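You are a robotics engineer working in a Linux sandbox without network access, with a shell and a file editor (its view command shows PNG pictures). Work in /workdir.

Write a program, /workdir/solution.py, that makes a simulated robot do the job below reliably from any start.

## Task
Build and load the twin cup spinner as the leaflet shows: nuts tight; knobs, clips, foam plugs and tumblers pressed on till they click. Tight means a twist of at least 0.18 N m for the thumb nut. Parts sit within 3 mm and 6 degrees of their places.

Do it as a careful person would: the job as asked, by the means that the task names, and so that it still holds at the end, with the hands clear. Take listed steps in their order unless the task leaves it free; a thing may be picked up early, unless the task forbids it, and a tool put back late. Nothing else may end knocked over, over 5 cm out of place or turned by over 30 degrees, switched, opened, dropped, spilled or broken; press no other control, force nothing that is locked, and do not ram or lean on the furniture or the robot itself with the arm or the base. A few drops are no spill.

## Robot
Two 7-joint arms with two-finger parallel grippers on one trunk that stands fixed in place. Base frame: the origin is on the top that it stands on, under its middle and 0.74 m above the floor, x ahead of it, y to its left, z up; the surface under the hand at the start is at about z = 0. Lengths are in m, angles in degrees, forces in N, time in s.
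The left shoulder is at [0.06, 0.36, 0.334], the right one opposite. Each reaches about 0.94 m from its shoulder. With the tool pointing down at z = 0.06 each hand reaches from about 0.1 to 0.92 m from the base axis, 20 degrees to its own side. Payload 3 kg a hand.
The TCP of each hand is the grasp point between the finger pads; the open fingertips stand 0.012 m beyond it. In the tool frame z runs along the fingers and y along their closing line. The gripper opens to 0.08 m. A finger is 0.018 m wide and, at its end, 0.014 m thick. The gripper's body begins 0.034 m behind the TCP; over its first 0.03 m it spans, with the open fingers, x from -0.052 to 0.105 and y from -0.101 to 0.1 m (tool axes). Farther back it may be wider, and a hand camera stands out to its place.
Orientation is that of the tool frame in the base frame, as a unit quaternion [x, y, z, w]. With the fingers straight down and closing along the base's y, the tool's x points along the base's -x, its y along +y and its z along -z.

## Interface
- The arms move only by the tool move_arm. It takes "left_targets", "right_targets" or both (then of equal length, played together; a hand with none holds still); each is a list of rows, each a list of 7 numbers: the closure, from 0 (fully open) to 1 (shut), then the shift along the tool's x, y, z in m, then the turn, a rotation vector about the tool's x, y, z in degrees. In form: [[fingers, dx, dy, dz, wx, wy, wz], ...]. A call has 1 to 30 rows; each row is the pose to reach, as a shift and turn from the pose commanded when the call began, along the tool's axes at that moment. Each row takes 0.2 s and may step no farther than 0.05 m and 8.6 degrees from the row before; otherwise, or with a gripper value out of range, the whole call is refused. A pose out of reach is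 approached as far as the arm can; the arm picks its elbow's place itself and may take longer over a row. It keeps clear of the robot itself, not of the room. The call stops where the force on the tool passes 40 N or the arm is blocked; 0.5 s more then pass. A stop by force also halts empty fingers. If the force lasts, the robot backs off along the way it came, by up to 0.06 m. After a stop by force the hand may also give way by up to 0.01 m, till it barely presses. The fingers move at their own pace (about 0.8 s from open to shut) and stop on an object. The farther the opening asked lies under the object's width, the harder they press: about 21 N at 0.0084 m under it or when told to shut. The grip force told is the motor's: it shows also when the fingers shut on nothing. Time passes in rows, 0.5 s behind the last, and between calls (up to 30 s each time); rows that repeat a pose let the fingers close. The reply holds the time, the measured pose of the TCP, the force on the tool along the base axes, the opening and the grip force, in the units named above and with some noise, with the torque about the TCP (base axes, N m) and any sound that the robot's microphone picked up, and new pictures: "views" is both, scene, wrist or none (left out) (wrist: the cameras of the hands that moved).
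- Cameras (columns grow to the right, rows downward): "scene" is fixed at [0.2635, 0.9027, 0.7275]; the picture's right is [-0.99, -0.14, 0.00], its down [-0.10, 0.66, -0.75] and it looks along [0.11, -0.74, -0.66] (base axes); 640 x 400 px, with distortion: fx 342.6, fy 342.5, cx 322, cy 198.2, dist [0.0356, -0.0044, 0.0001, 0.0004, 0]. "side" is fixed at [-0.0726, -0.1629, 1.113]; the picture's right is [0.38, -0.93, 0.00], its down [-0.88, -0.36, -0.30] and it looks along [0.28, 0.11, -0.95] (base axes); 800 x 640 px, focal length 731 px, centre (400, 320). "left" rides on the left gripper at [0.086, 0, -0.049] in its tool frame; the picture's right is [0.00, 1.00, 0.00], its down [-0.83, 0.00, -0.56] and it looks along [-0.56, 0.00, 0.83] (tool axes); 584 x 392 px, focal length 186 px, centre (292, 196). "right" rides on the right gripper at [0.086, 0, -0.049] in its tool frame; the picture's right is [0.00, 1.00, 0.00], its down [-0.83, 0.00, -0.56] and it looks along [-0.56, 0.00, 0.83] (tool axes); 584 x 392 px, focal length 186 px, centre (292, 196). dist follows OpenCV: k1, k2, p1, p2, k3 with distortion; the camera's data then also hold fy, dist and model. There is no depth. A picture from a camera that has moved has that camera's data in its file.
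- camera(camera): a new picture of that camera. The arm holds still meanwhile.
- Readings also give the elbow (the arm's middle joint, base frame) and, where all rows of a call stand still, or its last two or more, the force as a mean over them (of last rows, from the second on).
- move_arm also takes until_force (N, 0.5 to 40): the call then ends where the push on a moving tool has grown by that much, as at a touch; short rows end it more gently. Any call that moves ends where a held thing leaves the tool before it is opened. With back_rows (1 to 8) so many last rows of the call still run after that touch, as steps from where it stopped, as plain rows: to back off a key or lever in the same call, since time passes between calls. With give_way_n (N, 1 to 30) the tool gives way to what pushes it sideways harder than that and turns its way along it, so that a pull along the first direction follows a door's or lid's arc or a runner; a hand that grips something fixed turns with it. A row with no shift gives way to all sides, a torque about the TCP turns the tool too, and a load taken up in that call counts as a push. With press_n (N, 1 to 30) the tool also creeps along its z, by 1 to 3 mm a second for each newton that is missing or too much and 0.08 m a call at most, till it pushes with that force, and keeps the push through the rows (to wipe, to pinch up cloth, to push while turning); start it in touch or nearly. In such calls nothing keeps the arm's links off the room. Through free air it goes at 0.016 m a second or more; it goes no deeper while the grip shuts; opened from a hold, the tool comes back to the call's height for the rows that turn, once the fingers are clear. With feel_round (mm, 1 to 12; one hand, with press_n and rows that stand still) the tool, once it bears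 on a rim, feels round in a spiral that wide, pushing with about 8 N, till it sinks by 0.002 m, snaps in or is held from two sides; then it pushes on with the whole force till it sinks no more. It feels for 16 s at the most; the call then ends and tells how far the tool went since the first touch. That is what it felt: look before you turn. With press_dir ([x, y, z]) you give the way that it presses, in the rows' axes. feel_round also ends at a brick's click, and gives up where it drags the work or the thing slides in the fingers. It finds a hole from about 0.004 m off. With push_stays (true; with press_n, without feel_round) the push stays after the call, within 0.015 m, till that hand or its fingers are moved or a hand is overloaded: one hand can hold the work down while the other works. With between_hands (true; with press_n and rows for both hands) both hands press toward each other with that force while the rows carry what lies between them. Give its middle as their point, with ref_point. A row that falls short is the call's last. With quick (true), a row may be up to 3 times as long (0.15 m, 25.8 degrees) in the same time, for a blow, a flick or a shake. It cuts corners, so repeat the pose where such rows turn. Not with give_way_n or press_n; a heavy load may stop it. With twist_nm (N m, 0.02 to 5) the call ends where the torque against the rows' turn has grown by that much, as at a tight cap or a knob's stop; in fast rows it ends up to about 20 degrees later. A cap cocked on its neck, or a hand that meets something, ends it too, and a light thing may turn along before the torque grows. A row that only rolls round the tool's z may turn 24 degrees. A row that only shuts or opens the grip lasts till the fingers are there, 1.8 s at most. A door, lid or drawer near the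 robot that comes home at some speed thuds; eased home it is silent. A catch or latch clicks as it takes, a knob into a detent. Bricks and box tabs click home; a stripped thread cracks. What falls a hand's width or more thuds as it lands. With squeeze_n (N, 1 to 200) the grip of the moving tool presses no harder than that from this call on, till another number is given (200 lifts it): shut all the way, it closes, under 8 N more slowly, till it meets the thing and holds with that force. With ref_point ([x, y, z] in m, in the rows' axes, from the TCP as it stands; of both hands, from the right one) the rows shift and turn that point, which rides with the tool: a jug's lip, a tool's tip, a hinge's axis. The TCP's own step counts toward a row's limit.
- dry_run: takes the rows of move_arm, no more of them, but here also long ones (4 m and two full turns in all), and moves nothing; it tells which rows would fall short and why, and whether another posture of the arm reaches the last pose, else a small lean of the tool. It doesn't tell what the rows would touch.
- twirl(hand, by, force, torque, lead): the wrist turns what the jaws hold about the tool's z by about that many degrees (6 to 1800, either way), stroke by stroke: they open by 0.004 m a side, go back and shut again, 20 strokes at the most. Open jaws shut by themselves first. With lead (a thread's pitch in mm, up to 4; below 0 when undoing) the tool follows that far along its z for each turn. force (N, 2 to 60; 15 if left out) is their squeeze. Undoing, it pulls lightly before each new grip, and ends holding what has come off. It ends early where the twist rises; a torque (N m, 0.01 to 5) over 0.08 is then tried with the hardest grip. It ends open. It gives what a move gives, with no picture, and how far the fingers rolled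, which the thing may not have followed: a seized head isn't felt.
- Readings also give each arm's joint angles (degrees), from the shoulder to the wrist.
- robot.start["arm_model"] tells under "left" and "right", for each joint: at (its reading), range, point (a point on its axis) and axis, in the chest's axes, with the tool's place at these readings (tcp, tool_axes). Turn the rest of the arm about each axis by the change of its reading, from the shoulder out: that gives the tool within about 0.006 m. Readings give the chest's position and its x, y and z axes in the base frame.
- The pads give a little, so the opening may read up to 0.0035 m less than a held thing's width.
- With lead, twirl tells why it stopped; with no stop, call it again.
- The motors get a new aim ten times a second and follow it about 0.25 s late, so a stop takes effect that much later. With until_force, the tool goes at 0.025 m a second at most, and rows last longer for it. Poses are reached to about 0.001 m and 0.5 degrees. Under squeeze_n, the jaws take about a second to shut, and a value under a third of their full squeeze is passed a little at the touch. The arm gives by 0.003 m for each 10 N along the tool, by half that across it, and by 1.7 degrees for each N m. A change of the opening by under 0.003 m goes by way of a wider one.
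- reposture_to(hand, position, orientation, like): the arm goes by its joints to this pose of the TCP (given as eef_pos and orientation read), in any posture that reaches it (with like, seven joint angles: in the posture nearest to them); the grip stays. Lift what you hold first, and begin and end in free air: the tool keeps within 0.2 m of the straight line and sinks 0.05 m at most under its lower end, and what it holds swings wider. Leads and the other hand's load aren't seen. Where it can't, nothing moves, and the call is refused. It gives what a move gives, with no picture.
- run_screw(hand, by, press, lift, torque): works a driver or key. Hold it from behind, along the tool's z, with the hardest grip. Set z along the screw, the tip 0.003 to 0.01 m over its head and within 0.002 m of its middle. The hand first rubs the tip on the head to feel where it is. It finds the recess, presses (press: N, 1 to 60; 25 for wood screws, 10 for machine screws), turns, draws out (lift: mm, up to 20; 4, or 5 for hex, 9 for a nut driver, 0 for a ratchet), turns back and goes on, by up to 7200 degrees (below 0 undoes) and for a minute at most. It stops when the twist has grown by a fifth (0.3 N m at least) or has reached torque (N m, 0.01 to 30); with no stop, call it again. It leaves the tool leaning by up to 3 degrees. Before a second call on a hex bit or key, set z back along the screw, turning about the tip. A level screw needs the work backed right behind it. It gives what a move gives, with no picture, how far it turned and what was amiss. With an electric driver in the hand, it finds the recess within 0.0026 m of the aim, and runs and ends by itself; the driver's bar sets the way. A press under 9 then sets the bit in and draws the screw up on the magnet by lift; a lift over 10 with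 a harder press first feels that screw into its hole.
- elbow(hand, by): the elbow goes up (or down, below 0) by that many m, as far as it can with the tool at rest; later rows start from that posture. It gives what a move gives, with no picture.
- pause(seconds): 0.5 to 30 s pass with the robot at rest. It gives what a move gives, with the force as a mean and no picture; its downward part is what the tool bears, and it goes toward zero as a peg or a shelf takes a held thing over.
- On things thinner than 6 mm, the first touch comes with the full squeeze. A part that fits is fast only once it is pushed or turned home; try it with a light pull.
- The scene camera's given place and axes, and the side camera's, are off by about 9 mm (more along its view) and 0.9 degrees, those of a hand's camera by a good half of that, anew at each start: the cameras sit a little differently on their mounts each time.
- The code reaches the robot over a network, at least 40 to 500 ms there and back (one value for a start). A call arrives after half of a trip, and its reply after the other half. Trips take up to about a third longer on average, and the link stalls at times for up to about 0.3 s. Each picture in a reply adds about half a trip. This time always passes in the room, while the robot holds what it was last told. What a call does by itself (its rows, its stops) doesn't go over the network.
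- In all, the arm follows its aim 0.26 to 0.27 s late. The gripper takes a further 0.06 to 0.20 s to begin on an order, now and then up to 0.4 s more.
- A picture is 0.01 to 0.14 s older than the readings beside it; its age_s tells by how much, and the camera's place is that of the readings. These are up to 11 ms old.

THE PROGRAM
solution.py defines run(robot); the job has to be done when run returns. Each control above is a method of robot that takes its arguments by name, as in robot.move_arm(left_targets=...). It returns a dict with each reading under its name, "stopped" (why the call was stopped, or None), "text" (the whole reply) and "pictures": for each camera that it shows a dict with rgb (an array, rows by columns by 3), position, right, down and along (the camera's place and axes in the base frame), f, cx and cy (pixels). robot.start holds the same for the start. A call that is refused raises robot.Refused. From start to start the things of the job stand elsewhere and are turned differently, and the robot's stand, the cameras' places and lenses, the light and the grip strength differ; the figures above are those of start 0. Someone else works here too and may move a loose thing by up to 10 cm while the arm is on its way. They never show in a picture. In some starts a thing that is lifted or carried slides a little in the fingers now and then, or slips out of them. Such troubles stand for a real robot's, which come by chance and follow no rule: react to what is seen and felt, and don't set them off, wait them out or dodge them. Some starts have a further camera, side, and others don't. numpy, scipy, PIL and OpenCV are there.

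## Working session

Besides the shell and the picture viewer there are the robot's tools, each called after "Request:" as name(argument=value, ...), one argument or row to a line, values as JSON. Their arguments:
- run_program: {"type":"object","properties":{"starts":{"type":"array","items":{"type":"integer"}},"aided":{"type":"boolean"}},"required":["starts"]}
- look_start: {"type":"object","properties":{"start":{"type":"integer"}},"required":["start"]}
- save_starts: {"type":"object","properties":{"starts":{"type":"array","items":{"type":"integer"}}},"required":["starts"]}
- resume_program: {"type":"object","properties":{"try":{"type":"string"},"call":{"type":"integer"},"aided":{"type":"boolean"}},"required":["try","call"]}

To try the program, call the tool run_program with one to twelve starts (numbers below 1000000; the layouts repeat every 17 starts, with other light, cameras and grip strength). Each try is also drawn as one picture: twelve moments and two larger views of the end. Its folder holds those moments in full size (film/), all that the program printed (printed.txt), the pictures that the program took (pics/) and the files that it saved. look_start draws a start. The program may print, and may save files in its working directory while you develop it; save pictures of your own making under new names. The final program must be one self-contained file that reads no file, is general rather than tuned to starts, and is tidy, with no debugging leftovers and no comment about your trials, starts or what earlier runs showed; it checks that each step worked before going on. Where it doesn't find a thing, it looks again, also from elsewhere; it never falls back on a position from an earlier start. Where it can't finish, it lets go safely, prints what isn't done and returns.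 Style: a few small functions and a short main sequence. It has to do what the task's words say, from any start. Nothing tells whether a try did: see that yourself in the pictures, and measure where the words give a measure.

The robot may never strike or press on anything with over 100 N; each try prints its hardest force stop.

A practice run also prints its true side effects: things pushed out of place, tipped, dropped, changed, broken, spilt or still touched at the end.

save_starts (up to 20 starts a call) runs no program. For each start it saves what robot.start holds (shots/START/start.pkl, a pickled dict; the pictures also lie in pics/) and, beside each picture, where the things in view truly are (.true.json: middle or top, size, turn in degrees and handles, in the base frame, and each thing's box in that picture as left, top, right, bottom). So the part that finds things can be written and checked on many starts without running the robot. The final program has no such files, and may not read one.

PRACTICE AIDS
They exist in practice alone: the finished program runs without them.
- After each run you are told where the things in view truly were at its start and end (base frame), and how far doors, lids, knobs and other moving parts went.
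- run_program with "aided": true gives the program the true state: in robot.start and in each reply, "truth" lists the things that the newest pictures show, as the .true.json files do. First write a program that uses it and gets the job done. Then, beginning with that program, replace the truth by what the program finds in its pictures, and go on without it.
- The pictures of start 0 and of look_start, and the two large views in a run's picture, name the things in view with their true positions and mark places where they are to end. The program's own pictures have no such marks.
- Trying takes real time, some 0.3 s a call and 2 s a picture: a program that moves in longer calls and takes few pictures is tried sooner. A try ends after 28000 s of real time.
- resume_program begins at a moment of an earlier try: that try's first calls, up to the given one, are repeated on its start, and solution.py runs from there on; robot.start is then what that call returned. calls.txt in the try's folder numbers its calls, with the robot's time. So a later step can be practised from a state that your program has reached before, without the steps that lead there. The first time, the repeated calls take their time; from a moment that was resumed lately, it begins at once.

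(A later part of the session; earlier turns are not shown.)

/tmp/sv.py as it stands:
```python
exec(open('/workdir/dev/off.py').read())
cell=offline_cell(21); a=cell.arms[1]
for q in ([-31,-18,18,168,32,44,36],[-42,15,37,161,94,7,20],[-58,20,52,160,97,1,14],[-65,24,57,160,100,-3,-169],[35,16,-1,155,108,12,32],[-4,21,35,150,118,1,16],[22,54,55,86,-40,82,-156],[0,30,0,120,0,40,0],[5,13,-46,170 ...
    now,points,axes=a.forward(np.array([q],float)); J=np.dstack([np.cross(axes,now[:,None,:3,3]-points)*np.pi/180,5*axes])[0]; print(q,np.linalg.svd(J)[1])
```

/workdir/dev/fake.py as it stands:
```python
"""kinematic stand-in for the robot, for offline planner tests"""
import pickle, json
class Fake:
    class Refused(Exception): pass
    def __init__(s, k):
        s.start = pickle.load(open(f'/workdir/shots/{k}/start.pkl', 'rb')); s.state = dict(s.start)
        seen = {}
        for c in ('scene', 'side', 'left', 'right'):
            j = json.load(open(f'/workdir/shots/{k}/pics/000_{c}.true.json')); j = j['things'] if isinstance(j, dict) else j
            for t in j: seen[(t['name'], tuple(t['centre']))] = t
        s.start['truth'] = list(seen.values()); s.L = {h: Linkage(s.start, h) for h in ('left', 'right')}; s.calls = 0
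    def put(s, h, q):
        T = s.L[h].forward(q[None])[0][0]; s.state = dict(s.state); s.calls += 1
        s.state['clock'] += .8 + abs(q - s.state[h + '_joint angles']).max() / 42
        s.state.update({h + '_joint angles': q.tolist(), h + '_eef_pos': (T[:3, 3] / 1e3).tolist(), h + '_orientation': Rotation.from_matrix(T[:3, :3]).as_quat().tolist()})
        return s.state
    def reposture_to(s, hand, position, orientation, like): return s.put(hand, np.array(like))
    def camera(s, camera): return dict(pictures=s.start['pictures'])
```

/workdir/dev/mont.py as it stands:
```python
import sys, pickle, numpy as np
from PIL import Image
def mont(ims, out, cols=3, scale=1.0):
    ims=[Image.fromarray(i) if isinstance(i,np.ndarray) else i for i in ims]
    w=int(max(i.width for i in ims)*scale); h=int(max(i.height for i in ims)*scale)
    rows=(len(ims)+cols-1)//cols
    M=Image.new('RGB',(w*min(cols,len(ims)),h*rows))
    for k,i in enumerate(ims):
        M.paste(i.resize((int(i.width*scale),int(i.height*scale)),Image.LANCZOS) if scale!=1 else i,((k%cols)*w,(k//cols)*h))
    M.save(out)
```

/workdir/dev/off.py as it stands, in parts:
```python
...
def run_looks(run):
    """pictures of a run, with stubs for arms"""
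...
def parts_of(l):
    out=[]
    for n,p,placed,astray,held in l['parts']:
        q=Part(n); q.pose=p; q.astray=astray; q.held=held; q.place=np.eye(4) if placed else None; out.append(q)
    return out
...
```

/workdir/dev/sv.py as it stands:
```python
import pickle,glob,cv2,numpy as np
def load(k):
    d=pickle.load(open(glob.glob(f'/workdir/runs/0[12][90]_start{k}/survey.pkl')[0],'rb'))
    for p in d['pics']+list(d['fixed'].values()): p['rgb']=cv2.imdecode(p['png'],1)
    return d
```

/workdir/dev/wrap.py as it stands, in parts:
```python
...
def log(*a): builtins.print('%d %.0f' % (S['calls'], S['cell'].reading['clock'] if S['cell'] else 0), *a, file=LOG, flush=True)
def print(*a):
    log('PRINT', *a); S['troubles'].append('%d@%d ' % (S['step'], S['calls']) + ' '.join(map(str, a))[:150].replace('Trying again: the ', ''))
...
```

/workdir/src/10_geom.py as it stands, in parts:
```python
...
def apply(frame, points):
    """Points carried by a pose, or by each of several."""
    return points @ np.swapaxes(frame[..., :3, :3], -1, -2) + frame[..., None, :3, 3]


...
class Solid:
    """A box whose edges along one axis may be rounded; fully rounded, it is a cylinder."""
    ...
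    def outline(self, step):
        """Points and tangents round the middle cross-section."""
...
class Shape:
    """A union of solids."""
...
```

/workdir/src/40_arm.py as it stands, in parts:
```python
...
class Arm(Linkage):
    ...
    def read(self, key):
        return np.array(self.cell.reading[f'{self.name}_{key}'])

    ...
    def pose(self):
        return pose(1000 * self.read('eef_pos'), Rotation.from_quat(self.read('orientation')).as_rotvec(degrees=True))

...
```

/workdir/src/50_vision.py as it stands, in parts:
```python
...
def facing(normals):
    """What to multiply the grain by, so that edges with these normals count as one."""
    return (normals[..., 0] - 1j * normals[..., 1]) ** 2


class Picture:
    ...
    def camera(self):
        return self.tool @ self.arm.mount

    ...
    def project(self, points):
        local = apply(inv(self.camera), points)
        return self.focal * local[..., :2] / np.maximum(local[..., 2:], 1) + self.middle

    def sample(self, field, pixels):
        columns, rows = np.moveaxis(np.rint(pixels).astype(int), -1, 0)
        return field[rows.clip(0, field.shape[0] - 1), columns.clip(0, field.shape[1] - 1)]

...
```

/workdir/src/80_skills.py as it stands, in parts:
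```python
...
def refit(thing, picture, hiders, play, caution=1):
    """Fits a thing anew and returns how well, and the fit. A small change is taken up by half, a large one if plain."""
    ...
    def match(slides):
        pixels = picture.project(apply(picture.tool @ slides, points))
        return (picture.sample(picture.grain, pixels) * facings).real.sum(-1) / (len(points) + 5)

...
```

View /workdir/v/a.png

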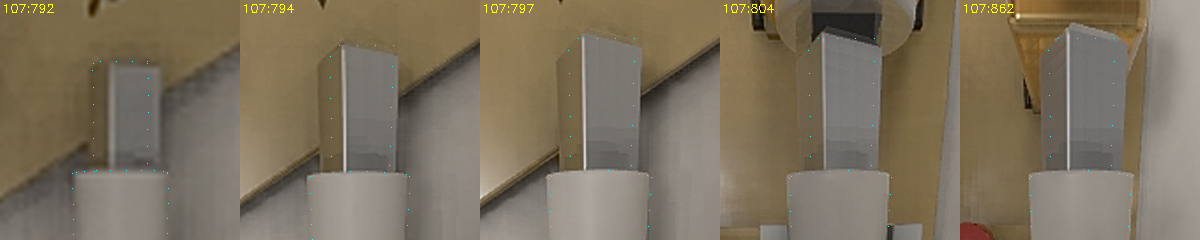

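```bash
cd /workdir && cat > /tmp/roll.py <<'E'
exec(open('/workdir/dev/off.py').read())
SHANK=Shape(Solid((-85,-63),6,6),step=4.0)
def rolls(part,picture):
    out=[]
    for roll in range(-45,45,3):
        _,pixels,normals=picture.outline(SHANK,part.pose@pose(turn=roll*X),[part])
        _,p0=None,picture.project(apply(part.pose,np.array([(-74,0,0),(-74,1,0)]))); side=p0[1]-p0[0]
        out.append(max((picture.sample(picture.grain,pixels+s*side)*facing(normals)).real.sum()/(len(pixels)+10) for s in np.arange(-1.5,1.6,.5)) if len(pixels) else 0)
    return np.array(out)
for run in sys.argv[1:]:
    P,arms,L=run_looks(run); txt=[]
    for l in open(f'/workdir/runs/{run}/log.txt'):
        m=re.match(r'(\d+) \d+ +spot (\w+ arm)',l)
        if m:
            c=int(m[1]); p=P[c]; nxt=min(k for k in L if k>c); q=[q for q in parts_of(L[c]) if q.name==m[2]][0]
            refit(q,p,[],(8,8,.7,0,0,8)); r=rolls(q,p); d=norm(apply(q.pose,-74*X)[0]-p.camera[:3,3])
            txt.append('%d d%d %+d %.2f/%.2f'%(c,d,-45+3*r.argmax()+np.degrees(np.arcsin(q.pose[2,1])),r.max(),r[15]))
    print(run[-3:],' | '.join(txt))
E
(OMP_NUM_THREADS=1 python /tmp/roll.py 049_start107 049_start113 049_start110 040_start71 > /tmp/pa.txt & OMP_NUM_THREADS=1 python /tmp/roll.py 049_start116 049_start118 049_start108 040_start79 > /tmp/pb.txt; wait); cat /tmp/pa.txt /tmp/pb.txt | cut -c1-520
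```

```text
107 748 d298 +3 0.46/0.43 | 750 d249 +0 0.08/0.08 | 772 d192 -40 0.54/0.35 | 774 d97 -40 0.68/0.41 | 792 d233 -3 0.58/0.50 | 794 d100 -24 0.65/0.41 | 944 d266 -30 0.36/0.30 | 946 d193 -3 0.22/0.21 | 1083 d244 -21 0.54/0.33 | 1085 d125 -45 0.00/0.00 | 1239 d283 +3 0.55/0.44 | 1241 d178 -45 0.00/0.00 | 1389 d266 +3 0.39/0.29 | 1391 d192 -3 0.24/0.23 | 1416 d271 +0 0.44/0.44 | 1418 d184 -45 0.00/0.00 | 1602 d277 -21 0.31/0.18 | 1604 d187 -33 0.28/0.12
113 1403 d261 +3 0.50/0.40 | 1405 d177 -45 0.00/0.00 | 1443 d215 +9 0.29/0.19 | 1445 d95 -3 0.52/0.47 | 1467 d273 -3 0.46/0.43 | 1469 d194 -45 0.00/0.00 | 1492 d193 -45 0.00/0.00 | 1494 d101 -45 0.00/0.00 | 1515 d195 -6 0.54/0.35 | 1517 d81 -27 0.59/0.32 | 1663 d274 +0 0.30/0.30 | 1665 d193 -45 0.00/0.00 | 1821 d273 -30 0.27/0.21 | 1823 d193 -45 0.00/0.00 | 1843 d202 -45 0.00/0.00 | 1845 d97 -45 0.00/0.00 | 2001 d218 -6 0.54/0.34 | 2003 d104 -9 0.54/0.16 | 2171 d258 -30 0.15/0.12 | 2173 d200 +0 0.26/0.26 | 2360 d27
110 848 d267 +6 0.40/0.34 | 850 d176 -45 0.00/0.00 | 879 d211 +9 0.60/0.45 | 881 d92 -6 0.48/0.44 | 902 d268 +0 0.44/0.44 | 904 d188 -45 0.00/0.00 | 940 d221 -26 0.29/0.18 | 942 d171 -50 0.00/0.00 | 962 d269 +6 0.34/0.31 | 964 d180 -45 0.00/0.00
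t71 752 d257 +3 0.63/0.55 | 754 d179 +9 0.28/0.26 | 785 d261 -18 0.09/0.08 | 787 d174 -45 0.00/0.00 | 808 d186 +6 0.50/0.40 | 810 d71 -3 0.51/0.49
116 1059 d217 +9 0.62/0.49 | 1061 d97 +15 0.64/0.62 | 1083 d241 +6 0.48/0.38 | 1085 d121 -45 0.00/0.00 | 1105 d240 +9 0.54/0.43 | 1108 d121 -45 0.00/0.00 | 1130 d265 +27 0.20/0.18 | 1132 d196 +36 0.20/-0.14 | 1321 d193 +30 0.61/0.38 | 1323 d77 +27 0.63/0.26 | 1496 d257 +9 0.45/0.42 | 1498 d162 +0 0.46/0.46 | 1661 d230 +6 0.53/0.39 | 1663 d115 -3 0.54/0.50 | 1681 d229 +9 0.65/0.59 | 1683 d119 +12 0.68/0.65 | 1861 d248 +9 0.69/0.49 | 1864 d119 +24 0.66/0.45 | 1884 d295 +21 0.11/-0.03 | 1887 d251 -21 0.14/0.01 | 2050 
118 1919 d268 +9 0.61/0.55 | 1921 d185 -45 0.00/0.00 | 1953 d236 -6 0.48/0.33 | 1955 d119 +3 0.51/0.45 | 1976 d264 +3 0.49/0.47 | 1978 d177 -45 0.00/0.00 | 2140 d256 +3 0.43/0.42 | 2142 d183 -42 0.19/0.02 | 2167 d209 -36 0.28/0.18 | 2169 d94 -30 0.32/0.16 | 2188 d184 -6 0.62/0.51 | 2190 d68 -30 0.61/0.30 | 2353 d197 -45 0.00/0.00 | 2355 d94 -45 0.00/0.00 | 2518 d254 +3 0.20/0.20 | 2520 d186 +0 0.22/0.22 | 2694 d298 -3 0.12/0.12 | 2696 d243 +0 0.25/0.25 | 2866 d208 -6 0.52/0.30 | 2868 d96 -24 0.48/0.20
108 1628 d251 +9 0.18/0.13 | 1630 d147 +6 0.34/0.22 | 1763 d236 -6 0.36/0.29 | 1765 d119 +3 0.44/0.38 | 1784 d288 +3 0.46/0.35 | 1786 d185 -3 0.44/0.44
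t79 856 d277 +6 0.59/0.52 | 858 d194 -45 0.00/0.00 | 896 d242 -12 0.38/0.23 | 898 d123 +3 0.35/0.32 | 922 d199 -45 0.00/0.00 | 924 d95 -45 0.00/0.00
```

```bash
cd /workdir; wc -l src/*.py; cat dev/build.sh; cat src/10_geom.py src/20_parts.py src/25_kinds.py
```

```text
   255 src/10_geom.py
    52 src/20_parts.py
   123 src/25_kinds.py
   138 src/30_kin.py
   253 src/40_arm.py
   257 src/50_vision.py
   235 src/60_plan.py
   254 src/70_survey.py
   429 src/80_skills.py
   145 src/90_main.py
  2141 total
#!/bin/bash
# build.sh [stop step] [run state]  -> dev solution.py ; build.sh final -> plain
cd /workdir; cat src/*.py > solution.py
if [ "$1" != final ]; then
  echo "STOP = ${1:-99}" >> solution.py
  if [ -n "$2" ]; then echo "RESUME = ('$2', '$3')" >> solution.py; python -c "
import pickle; s=pickle.load(open('runs/$2/state_$3.pkl','rb')); print('call', s['calls'], s['clock'])"; else echo "RESUME = None" >> solution.py; fi
  cat dev/wrap.py $EXTRA >> solution.py
fi
python -m py_compile solution.py
"""Builds and loads the twin cup spinner. Lengths are in mm, angles in degrees, poses are 4 x 4 matrices."""
import itertools
import re
from functools import cached_property

import cv2
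import numpy as np
from numpy.linalg import inv, norm
from scipy.spatial.distance import cdist
from scipy.spatial.transform import Rotation

cv2.setNumThreads(1)
X, Y, Z = np.eye(3)
FAR = 40.0  # clearances beyond this don't matter
TRIES = 25
RANDOM = np.random.default_rng(0)


class Trouble(Exception):
    """A step did not work out."""


class Touch(Trouble):
    """The hand or its load met something on the way down."""


# ---------------------------------------------------------------- geometry

def pose(shift=(0, 0, 0), turn=(0, 0, 0)):
    """The pose with this shift and rotation vector."""
    result = np.eye(4)
    result[:3, :3], result[:3, 3] = cv2.Rodrigues(np.radians(turn, dtype=float))[0], shift
    return result


def axes_pose(origin, x, z):
    return np.vstack([np.column_stack([x, np.cross(z, x), z, origin]), [0, 0, 0, 1]])


def turn_about(point, turn):
    return pose(point, turn) @ pose(-np.asarray(point, float))


def raised(frames, heights):
    frames = np.array(frames)
    frames[..., 2, 3] += heights
    return frames


def turn_of(frame):
    return np.degrees(Rotation.from_matrix(frame[..., :3, :3]).as_rotvec())


def apply(frame, points):
    """Points carried by a pose, or by each of several."""
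    return points @ np.swapaxes(frame[..., :3, :3], -1, -2) + frame[..., None, :3, 3]


def unit(vector):
    return vector / np.maximum(norm(vector, axis=-1, keepdims=True), 1e-9)


def blend(first, last, share):
    return pose(share * (last - first)[:3, 3]) @ first @ pose(turn=share * turn_of(inv(first) @ last))


def between(first, last, step, turn_step):
    """Evenly spaced poses that lead from first to last."""
    count = int(max(norm((last - first)[:3, 3]) / step, norm(turn_of(inv(first) @ last)) / turn_step)) + 1
    return [blend(first, last, k / count) for k in range(1, count + 1)]


class Solid:
    """A box whose edges along one axis may be rounded; fully rounded, it is a cylinder."""

    def __init__(self, x, y, z, radius=0.0, axis=2, colour=None):
        low, high = np.array([span if np.ndim(span) else (-span, span) for span in (x, y, z)], float).T
        self.centre, self.half, self.radius, self.colour = (low + high) / 2, (high - low) / 2, radius, colour
        self.order = [(axis + 1) % 3, (axis + 2) % 3, axis]
        self.u, self.v, self.w = np.eye(3)[self.order]
        self.length = self.half[axis]
        self.core = (self.half - radius) * (self.u + self.v)

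    def distance(self, points):
        u, v, w = (abs(points[..., k] - self.centre[k]) - self.half[k] for k in self.order)
        u, v = u + self.radius, v + self.radius
        side = np.hypot(np.maximum(u, 0), np.maximum(v, 0)) + np.minimum(np.maximum(u, v), 0) - self.radius
        return np.hypot(np.maximum(side, 0), np.maximum(w, 0)) + np.minimum(np.maximum(side, w), 0)

    def outward(self, angles):
        """Side normals at these angles (radians) and the outline's points that belong to them."""
        normals = np.outer(np.cos(angles), self.u) + np.outer(np.sin(angles), self.v)
        return normals, self.centre + np.sign(normals) * self.core + self.radius * normals

    def outline(self, step):
        """Points and tangents round the middle cross-section."""
        corners = self.outward((np.arange(64) + 0.5) * np.pi / 32)[1]
        sides = np.roll(corners, -1, 0) - corners
        ends = np.cumsum(norm(sides, axis=1))
        count = max(int(ends[-1] / step), 8)
        along = (np.arange(count) + 0.5) * ends[-1] / count
        k = np.searchsorted(ends, along)
        return corners[k] + sides[k] - unit(sides[k]) * (ends[k] - along)[:, None], unit(sides[k])

    def skin(self, step):
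        """Points all over the surface."""
        loop = np.vstack([self.outline(step)[0], self.outward(np.pi / 4 * np.arange(1, 8, 2))[1]])
        heights = np.linspace(-self.length, self.length, int(2 * self.length / step) + 2)
        spans = [np.linspace(-h, h, int(2 * h / step) + 2)[1:-1] for h in self.half[self.order[:2]]]
        cap = self.centre + np.reshape([a * self.u + b * self.v for a, b in itertools.product(*spans)], (-1, 3))
        cap = cap[self.distance(cap) < 0]
        return np.vstack([loop + h * self.w for h in heights] + [cap + h * self.w for h in heights[[0, -1]]])

    def creases(self, step):
        """Points and tangents along the sharp edges."""
        loop, tangents = self.outline(step)
        lines = [(loop + h * self.w, tangents) for h in (-self.length, self.length)]
        return lines + (self.uprights(np.pi / 4 * np.arange(1, 8, 2), step) if not self.radius else [])

    def limbs(self, eye, step):
        """Points and tangents along the two lines where the rounded side turns away from the eye."""
        angles = (np.arange(180) + 0.5) * np.pi / 90
        normals, points = self.outward(angles)
        facing = ((eye - points) * normals).sum(1) > 0
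        return self.uprights(angles[facing != np.roll(facing, 1)], step) if self.radius else []

    def uprights(self, angles, step):
        heights = np.linspace(-self.length, self.length, int(2 * self.length / step) + 2)[1:-1, None]
        return [(foot + heights * self.w, np.tile(self.w, (len(heights), 1))) for foot in self.outward(angles)[1]]

    @cached_property
    def faces(self):
        normals, points = self.outward(np.linspace(0, 2 * np.pi, 24 if self.radius else 4, endpoint=False))
        offsets = np.r_[(normals * points).sum(1), self.length + np.array([1, -1]) * (self.centre @ self.w)]
        return np.vstack([normals, self.w, -self.w]), offsets - 0.1 - 0.009 * self.radius

    def hides(self, points, eye):
        normals, offsets = self.faces
        slope = normals @ (eye - points).T + 1e-9
        crossing = (offsets[:, None] - normals @ points.T) / slope
        return np.where(slope < 0, crossing, 0).max(0) < np.where(slope > 0, crossing, 1).min(0)


def cylinder(radius, span, axis=2, at=(0, 0), colour=None):
    spans = [(c - radius, c + radius) for c in at]
    spans.insert(axis, span)
    return Solid(*spans, radius, axis, colour)


class Shape:
    """A union of solids."""

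    def __init__(self, *solids, step=10.0):
        self.solids, self.step = solids, step
        low = np.min([s.centre - s.half for s in solids], 0)
        high = np.max([s.centre + s.half for s in solids], 0)
        self.centre, self.size = (low + high) / 2, high - low
        self.corners = np.array(list(itertools.product(*zip(low, high))))

    def distance(self, points):
        return np.min([s.distance(points) for s in self.solids], 0)

    def hides(self, points, eye):
        return np.any([s.hides(points, eye) for s in self.solids], 0)

    def coincides(self, first, second):
        """Whether the shape fills about the same space in two poses."""
        return self.distance(apply(inv(first) @ second, self.skin[::len(self.skin) // 40 + 1])).max() < 8

    @cached_property
    def skin(self):
        points = np.vstack([s.skin(self.step) for s in self.solids])
        return points[self.distance(points) > -0.2]

    @cached_property
    def patches(self):
        """For each colour, points on the surface, away from the edges."""
        found = {}
        for solid in self.solids:
            if solid.colour not in (None, 'steel') and np.sort(solid.half)[1] > 3:
                points = solid.skin(self.step / 2)
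                inner = (abs(points - solid.centre) < solid.half - 1.5).sum(1) >= 2 - bool(solid.radius)
                found.setdefault(solid.colour, []).append(points[inner & (self.distance(points) > -0.2)])
        return [(colour, RANDOM.permutation(np.vstack(points))[:150]) for colour, points in found.items()]

    @cached_property
    def creases(self):
        """For each solid, its sharp edges without the seams where it runs flush into a like one."""
        found = []
        for solid in self.solids:
            points, tangents = map(np.vstack, zip(*solid.creases(self.step / 3)))
            across = unit(np.cross(tangents, (0.3, 0.5, 0.8)))
            ring = [points + 0.3 * (np.cos(a) * across + np.sin(a) * np.cross(tangents, across))
                    for a in np.arange(12) * np.pi / 6]
            alike = Shape(*(s for s in self.solids if s.colour == solid.colour))
            sharp = ~np.isin((alike.distance(np.array(ring)) < 0).sum(0), (5, 6, 7, 12))
            found.append((points[sharp], tangents[sharp]))
        return found

    def edges(self, eye):
        """Points and tangents of the edges that a camera at this point can tell apart.

        Black shows only its outline, a thin blue wall only its lit rim, any other thin solid only its outline."""
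        lines = [(*line, np.full(len(line[0]), k)) for k, solid in enumerate(self.solids)
                 for line in [self.creases[k]] + solid.limbs(eye, self.step / 3)]
        points, tangents, owner = map(np.concatenate, zip(*lines))
        seen = ~self.hides(points, eye)
        points, tangents, owner = points[seen], tangents[seen], owner[seen]
        beyond, plain = points + 200 * unit(points - eye), np.ones(len(points), bool)
        black = np.array([solid.colour == 'black' for solid in self.solids])[owner]
        for k, solid in enumerate(self.solids):
            which = black if solid.colour == 'black' else owner == k
            if solid.colour == 'black' or norm(eye - solid.centre) > 70 * solid.half.min():
                plain[which] &= solid.hides(points[which], beyond[which]) == (solid.colour == 'blue' and eye[2] > 40)
        return points[plain], tangents[plain]


class Thing:
    """A shape that stands somewhere in the room. Its riders keep their places on it when it moves."""

    def __init__(self, name, shape, place=None):
        self.name, self.shape, self.riders, self.pose = name, shape, [], place

    @property
    def pose(self):
        return self._pose

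    @pose.setter
    def pose(self, place):
        self._pose = place
        for rider in self.riders:
            rider.pose = place @ rider.place

    @property
    def centre(self):
        return apply(self.pose, self.shape.centre)[0]


def clearance(points, things, radii=0.0):
    """For each row of points, how far the balls round them stay from the things."""
    flat = points.reshape(-1, 3)
    columns, radii = flat.T.copy(), np.broadcast_to(radii, points.shape[:-1]).ravel()
    best, reach = np.full(len(flat), FAR), FAR + radii.max()
    low, high = columns.min(1), columns.max(1)
    for thing in things:
        corners = apply(thing.pose, thing.shape.corners)
        first, last = corners.min(0) - reach, corners.max(0) + reach
        if (first < high).all() and (last > low).all():
            near = np.flatnonzero(columns[2] < last[2])
            for k in (0, 1):
                near = near[abs(2 * columns[k, near] - first[k] - last[k]) < last[k] - first[k]]
            if len(near):
                distance = thing.shape.distance(apply(inv(thing.pose), flat[near])) - radii[near]
                best[near] = np.minimum(best[near], distance)
    return best.reshape(points.shape[:-1]).min(-1)

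# ---------------------------------------------------------------- the kit

def mirrored(*spans):
    """A span and its mirror image."""
    return [(low, high) for a, b in spans for low, high in ((a, b), (-b, -a))]


STUDS = np.array([(-170, -60, 0), (-170, 60, 0), (-15, 0, 0)], float)


def plate_shape():
    solids = [Solid(190, 100, (0, 7), colour='gold')]
    solids += [cylinder(3, (7, 20), at=stud[:2], colour='steel') for stud in STUDS]
    for lane, side in itertools.product((-60, 60), (-1, 1)):
        for x, y, length, width in ((-115, 26.5 * side, 25, 2), (-15 + 14.5 * side, 0, 2, 16),
                                    (100 + 73 * side, 0, 2, 12), (100, 30 * side, 50, 2)):
            solids.append(Solid((x - length, x + length), (lane + y - width, lane + y + width), (7, 10), colour='black'))
    return Shape(*solids, step=18.0)


def arm_shape(colour):
    return Shape(Solid((-85, -63), 6, 6, colour='steel'), cylinder(11, (-63, 85), 0, colour='white'),
                 cylinder(15, (10.5, 18.5), 0, colour=colour))


PLATE = plate_shape()
RIM, RIM_TANGENTS = PLATE.solids[0].outline(20)
MOTOR = Shape(Solid((-62, 32), 24, (0, 4), colour='gold'), Solid((-6.5, 36), 23, (4, 85), 2, colour='gold'),
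              cylinder(3, (85, 96), at=(14, 0), colour='steel'), cylinder(13, (36, 62), 0, (0, 62), 'steel'))
BRIDGE = Shape(Solid(12, 83, (0, 4), colour='gold'),
               *(Solid(12, y, (4, 28), colour='gold') for y in mirrored((37.5, 83))),
               *(Solid(12, y, (28, 34), colour='gold') for y in mirrored((42.5, 78))),
               *(Solid(4, y, (34, 42), colour='steel') for y in mirrored((52, 68))))
NUT = Shape(cylinder(8.3, (0, 8)), cylinder(12.8, (8, 20.3), colour='red'), step=7.0)
KNOB = Shape(cylinder(10.6, (0, 18), colour='black'), step=7.0)
SADDLE = Shape(Solid(12, 18, (0, 14.5), colour='white'),
               *(Solid(12, y, (14.5, 30), colour='white') for y in mirrored((11.5, 18))), step=8.0)
CLIP = Shape(Solid(12, 23, (46, 53), colour='black'),
             *(Solid(12, y, (0, 46), colour='black') for y in mirrored((19, 23))), step=8.0)
TRAY = Shape(Solid(69, 26, (0, 2), colour='blue'),
             *(Solid(66, y, (0, 16), colour='blue') for y in mirrored((24.5, 27))),
             *(Solid(x, 23, (0, 16), colour='blue') for x in mirrored((67.5, 70))))
ARMS = {colour: arm_shape(colour) for colour in ('green', 'pink')}
PLUGS = {colour: Shape(cylinder(23, (0, 126), colour=colour), step=12.0) for colour in ('green', 'pink')}
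TUMBLERS = {colour: Shape(cylinder(26.5, (0, 130), colour=colour), step=12.0) for colour in ('white', 'black')}

WALL = Shape(Solid((8, 2000), 2000, (0, 2000)))
RACK = Shape(Solid(58, 50, (0, 8)), *(Solid(x, 50, (0, 24)) for x in mirrored((38, 52))))
LEAFLET = Shape(Solid((0, 4), 211, (7, 103)), Solid((-0.5, 0), (-185, -54), (19, 87), colour='gold'), step=24.0)
LEAFLET_STAND = Shape(Solid((0, 12), 212, (0, 308)), Solid((0, 130), 170, (0, 308)))
LEAN = pose(turn=31 * Y)

class Grasp:
    """The tool's pose in a part's frame, the part's width there, and a cost for being less than ideal."""

    def __init__(self, tool, width, cost):
        self.tool, self.width, self.cost = tool, width, cost


def grasps(points, width, closing=Y, pitches=range(-45, 46, 15), ideal=0, cost=0):
    """Grasps at some points, the best first, pitched about the closing line, with the camera on either side."""
    return [Grasp(pose(point, pitch * closing) @ axes_pose(np.zeros(3), side * np.cross(Z, closing), -Z), width,
                  cost + 6 * k + 0.3 * abs(pitch - ideal))
            for k, point in enumerate(points) for pitch in pitches for side in (1, -1)]


def lying(shape, turn):
    """The pose in which a shape, turned so, touches the bench."""
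    return pose(-apply(pose(turn=turn), shape.skin)[:, 2].min() * Z, turn)


class Kind:
    """A kind of part: how it looks, how it is held and how it goes on; how it may lie after a fall and be held then."""

    def __init__(self, shape, likeness, folds, holds, entry, force, clicks=False, falls=(), spots=()):
        self.shape, self.likeness, self.folds = shape, likeness, folds
        self.entry, self.force, self.clicks = np.array(entry, float), force, clicks
        self.turns = np.array([pose(turn=360 * k / folds * Z) for k in range(folds)])
        self.rests = [lying(shape, turn) for turn in (0 * Z, *falls)]
        self.ends_alike = len(shape.solids) == 1
        self.grasps = holds[::1 + (folds == ROUND)]
        self.spares = [Grasp(grasp.tool @ pose(-back * Z), width, 30 + 2 * back) for point, width, closing in spots
                       for grasp in grasps([point], width, closing, np.arange(-180, 180, 7.5))[::1 + (folds == ROUND)]
                       for back in (0, 5, 9.5)]


class ArmKind(Kind):
    """A collar arm. It comes on a rack; on the bench it lies on its collar and rolls."""

    def __init__(self, shape):
        holds = grasps([(14.5, 0, 0), (14.5, 0, 4)], 30, ideal=15) + grasps([(72, 0, 2)], 22, Y, (0, 15, 30, 40, 47, 54), cost=60)
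        super().__init__(shape, 0.52, 1, holds, (26, 0, 0), 10)
        self.rests = [pose(RACK_HEIGHT * Z), lying(shape, -3 * Y)]


def sleeve_kind(shape, likeness, entry):
    """A plug or a tumbler: it comes standing and goes on lying."""
    (width, _, top), tilts = shape.size, (-90, -75, -60, -45, -30, 30, 45, 60, 75, 90)
    holds = [Grasp(grasp.tool, width, 0.2 * (45 - depth)) for depth in (45, 28, 14)
             for grasp in grasps([(0, 0, top - depth)], width, pitches=tilts)]
    return Kind(shape, likeness, ROUND, holds, (entry, 0, 0), 12, True, (90 * Y, 180 * Y),
                [((0, 0, z), width, Y) for z in (30, top - 30)])


ROUND = 24
RACK_HEIGHT = 27
AXIS_HEIGHT = 69  # of the motors' sockets
NUT_TRAVEL = 6.7  # how far a nut runs down its stud
TIGHT = 0.23  # N m
RUB = 200  # how far from its middle the plate rubs on the bench
KINDS = {
    'motor': Kind(
        MOTOR, 0.67, 1, grasps([(14, 0, 70), (14, 0, 76)], 48)
        + grasps([(14, y, z) for y, z in ((16, 33), (-16, 33), (22, 82), (-22, 82), (0, 88.5))], 44, X,
                 range(-75, 76, 15), cost=80), (0, 0, 17), 8, falls=(90 * X, -90 * X, 64 * Y, -124 * Y),
        spots=[((14, y, z), 44, X) for y in (-14, 14) for z in (33, 78)] + [((10, 0, 60), 48, Y)]),
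    'bridge': Kind(
        BRIDGE, 0.6, 2, grasps([(0, 60, 22)], 46) + grasps([(0, 60, 22), (0, 74, 24)], 24, X, cost=60), (0, 0, 17), 8,
        falls=(90 * Y, 180 * Y), spots=[((x, 60, 19), 46, Y) for x in (-4, 4)] + [((0, 60, 8), 24, X)]),
    'nut': Kind(
        NUT, 0.85, ROUND, grasps([(0, 0, 18), (0, 0, 21.5)], 25.5, pitches=range(-63, 64, 9)), (0, 0, 7.5), 4,
        falls=(90 * Y, 61 * Y, 180 * Y), spots=[((0, 0, z), 25.5, Y) for z in (9, 14)]),
    'knob': Kind(
        KNOB, 0.9, ROUND, grasps([(0, 0, 16), (0, 0, 19), (0, 0, 22)], 21), (0, 0, 13), 12, True,
        falls=(90 * Y, 180 * Y), spots=[((0, 0, z), 21, Y) for z in (7, 11)]),
    'saddle': Kind(
        SADDLE, 0.45, 2, grasps([(0, 0, 21), (0, 0, 26)], 36)[::2]
        + grasps([(0, 0, 17), (0, 14, 24), (0, -14, 24)], 24, X, cost=50)[::2], (0, 0, 11), 8,
        falls=(90 * Y, 90 * X, 180 * X), spots=[((0, 0, 15), 36, Y), ((0, 0, 11), 24, X)]),
    'tray': Kind(
        TRAY, 0.8, 2, grasps([(0, 0, 17.5), (0, 0, 20.5), (25, 0, 20.5), (-25, 0, 20.5)], 54)[::2], (0, 0, 7), 6,
        falls=(90 * Y, 180 * Y), spots=[((x, 0, z), 54, Y) for x in (-50, 50) for z in (5, 11)]),
    'clip': Kind(
        CLIP, 0.76, 2, grasps([(0, 0, 44)], 46)[::2]
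        + grasps([(0, 0, 59.5), (0, 19, 55), (0, -19, 55)], 24, X, cost=80)[::2], (0, 0, 48), 12, True,
        falls=(90 * Y, 90 * X, 180 * X), spots=[((0, 0, z), 46, Y) for z in (12, 42)] + [((0, 20, 48), 24, X)]),
    **{f'{colour} arm': ArmKind(shape) for colour, shape in ARMS.items()},
    **{f'{colour} plug': sleeve_kind(shape, 0.84, 71) for colour, shape in PLUGS.items()},
    'white tumbler': sleeve_kind(TUMBLERS['white'], 0.58, 122),
    'black tumbler': sleeve_kind(TUMBLERS['black'], 0.9, 122),
}
SEARCH_ORDER = ('motor', 'bridge', 'nut', 'clip', 'knob', 'saddle', 'green plug', 'pink plug', 'black tumbler', 'tray',
                'green arm', 'pink arm', 'white tumbler')


def leaflet_steps():
    """The kinds of the parts and their places on the plate, in the leaflet's order."""
    def pair(kinds, x, z, turn=0 * Y):
        return [(kind, pose((x, lane, z), turn)) for kind, lane in zip(kinds, (60, -60))]

    return (pair(['motor'] * 2, -124, 7) + [('bridge', pose((-15, 0, 7)))]
            + pair(['nut'] * 2, -170, 10 + NUT_TRAVEL) + [('nut', pose((-15, 0, 10 + NUT_TRAVEL)))]
            + pair(['knob'] * 2, -110, 93) + pair(['saddle'] * 2, -15, 41) + pair(['tray'] * 2, 100, 7)
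            + pair(['green arm', 'pink arm'], 1, AXIS_HEIGHT) + pair(['clip'] * 2, -15, 35)
            + pair(['green plug', 'pink plug'], 20, 68, 90 * Y)
            + pair(['white tumbler', 'black tumbler'], 31, 68, 90 * Y))


class Part(Thing):
    """A part of the kit. Once fitted, it has a place on the plate; while astray, it is not where its pose says."""

    def __init__(self, name):
        super().__init__(name, KINDS[name].shape)
        self.kind, self.place, self.astray = KINDS[name], None, True
        self.maybe_reversed = False  # once it has been lost, a plain cylinder's open end may be either
        self.refuted = []  # poses in which it was looked or felt for in vain

    def miss(self, place):
        self.pose, self.astray = place, True
        self.refuted.append(place)

    @property
    def toppled(self):
        return bool(self.pose[2, 2] < 0.85)
```

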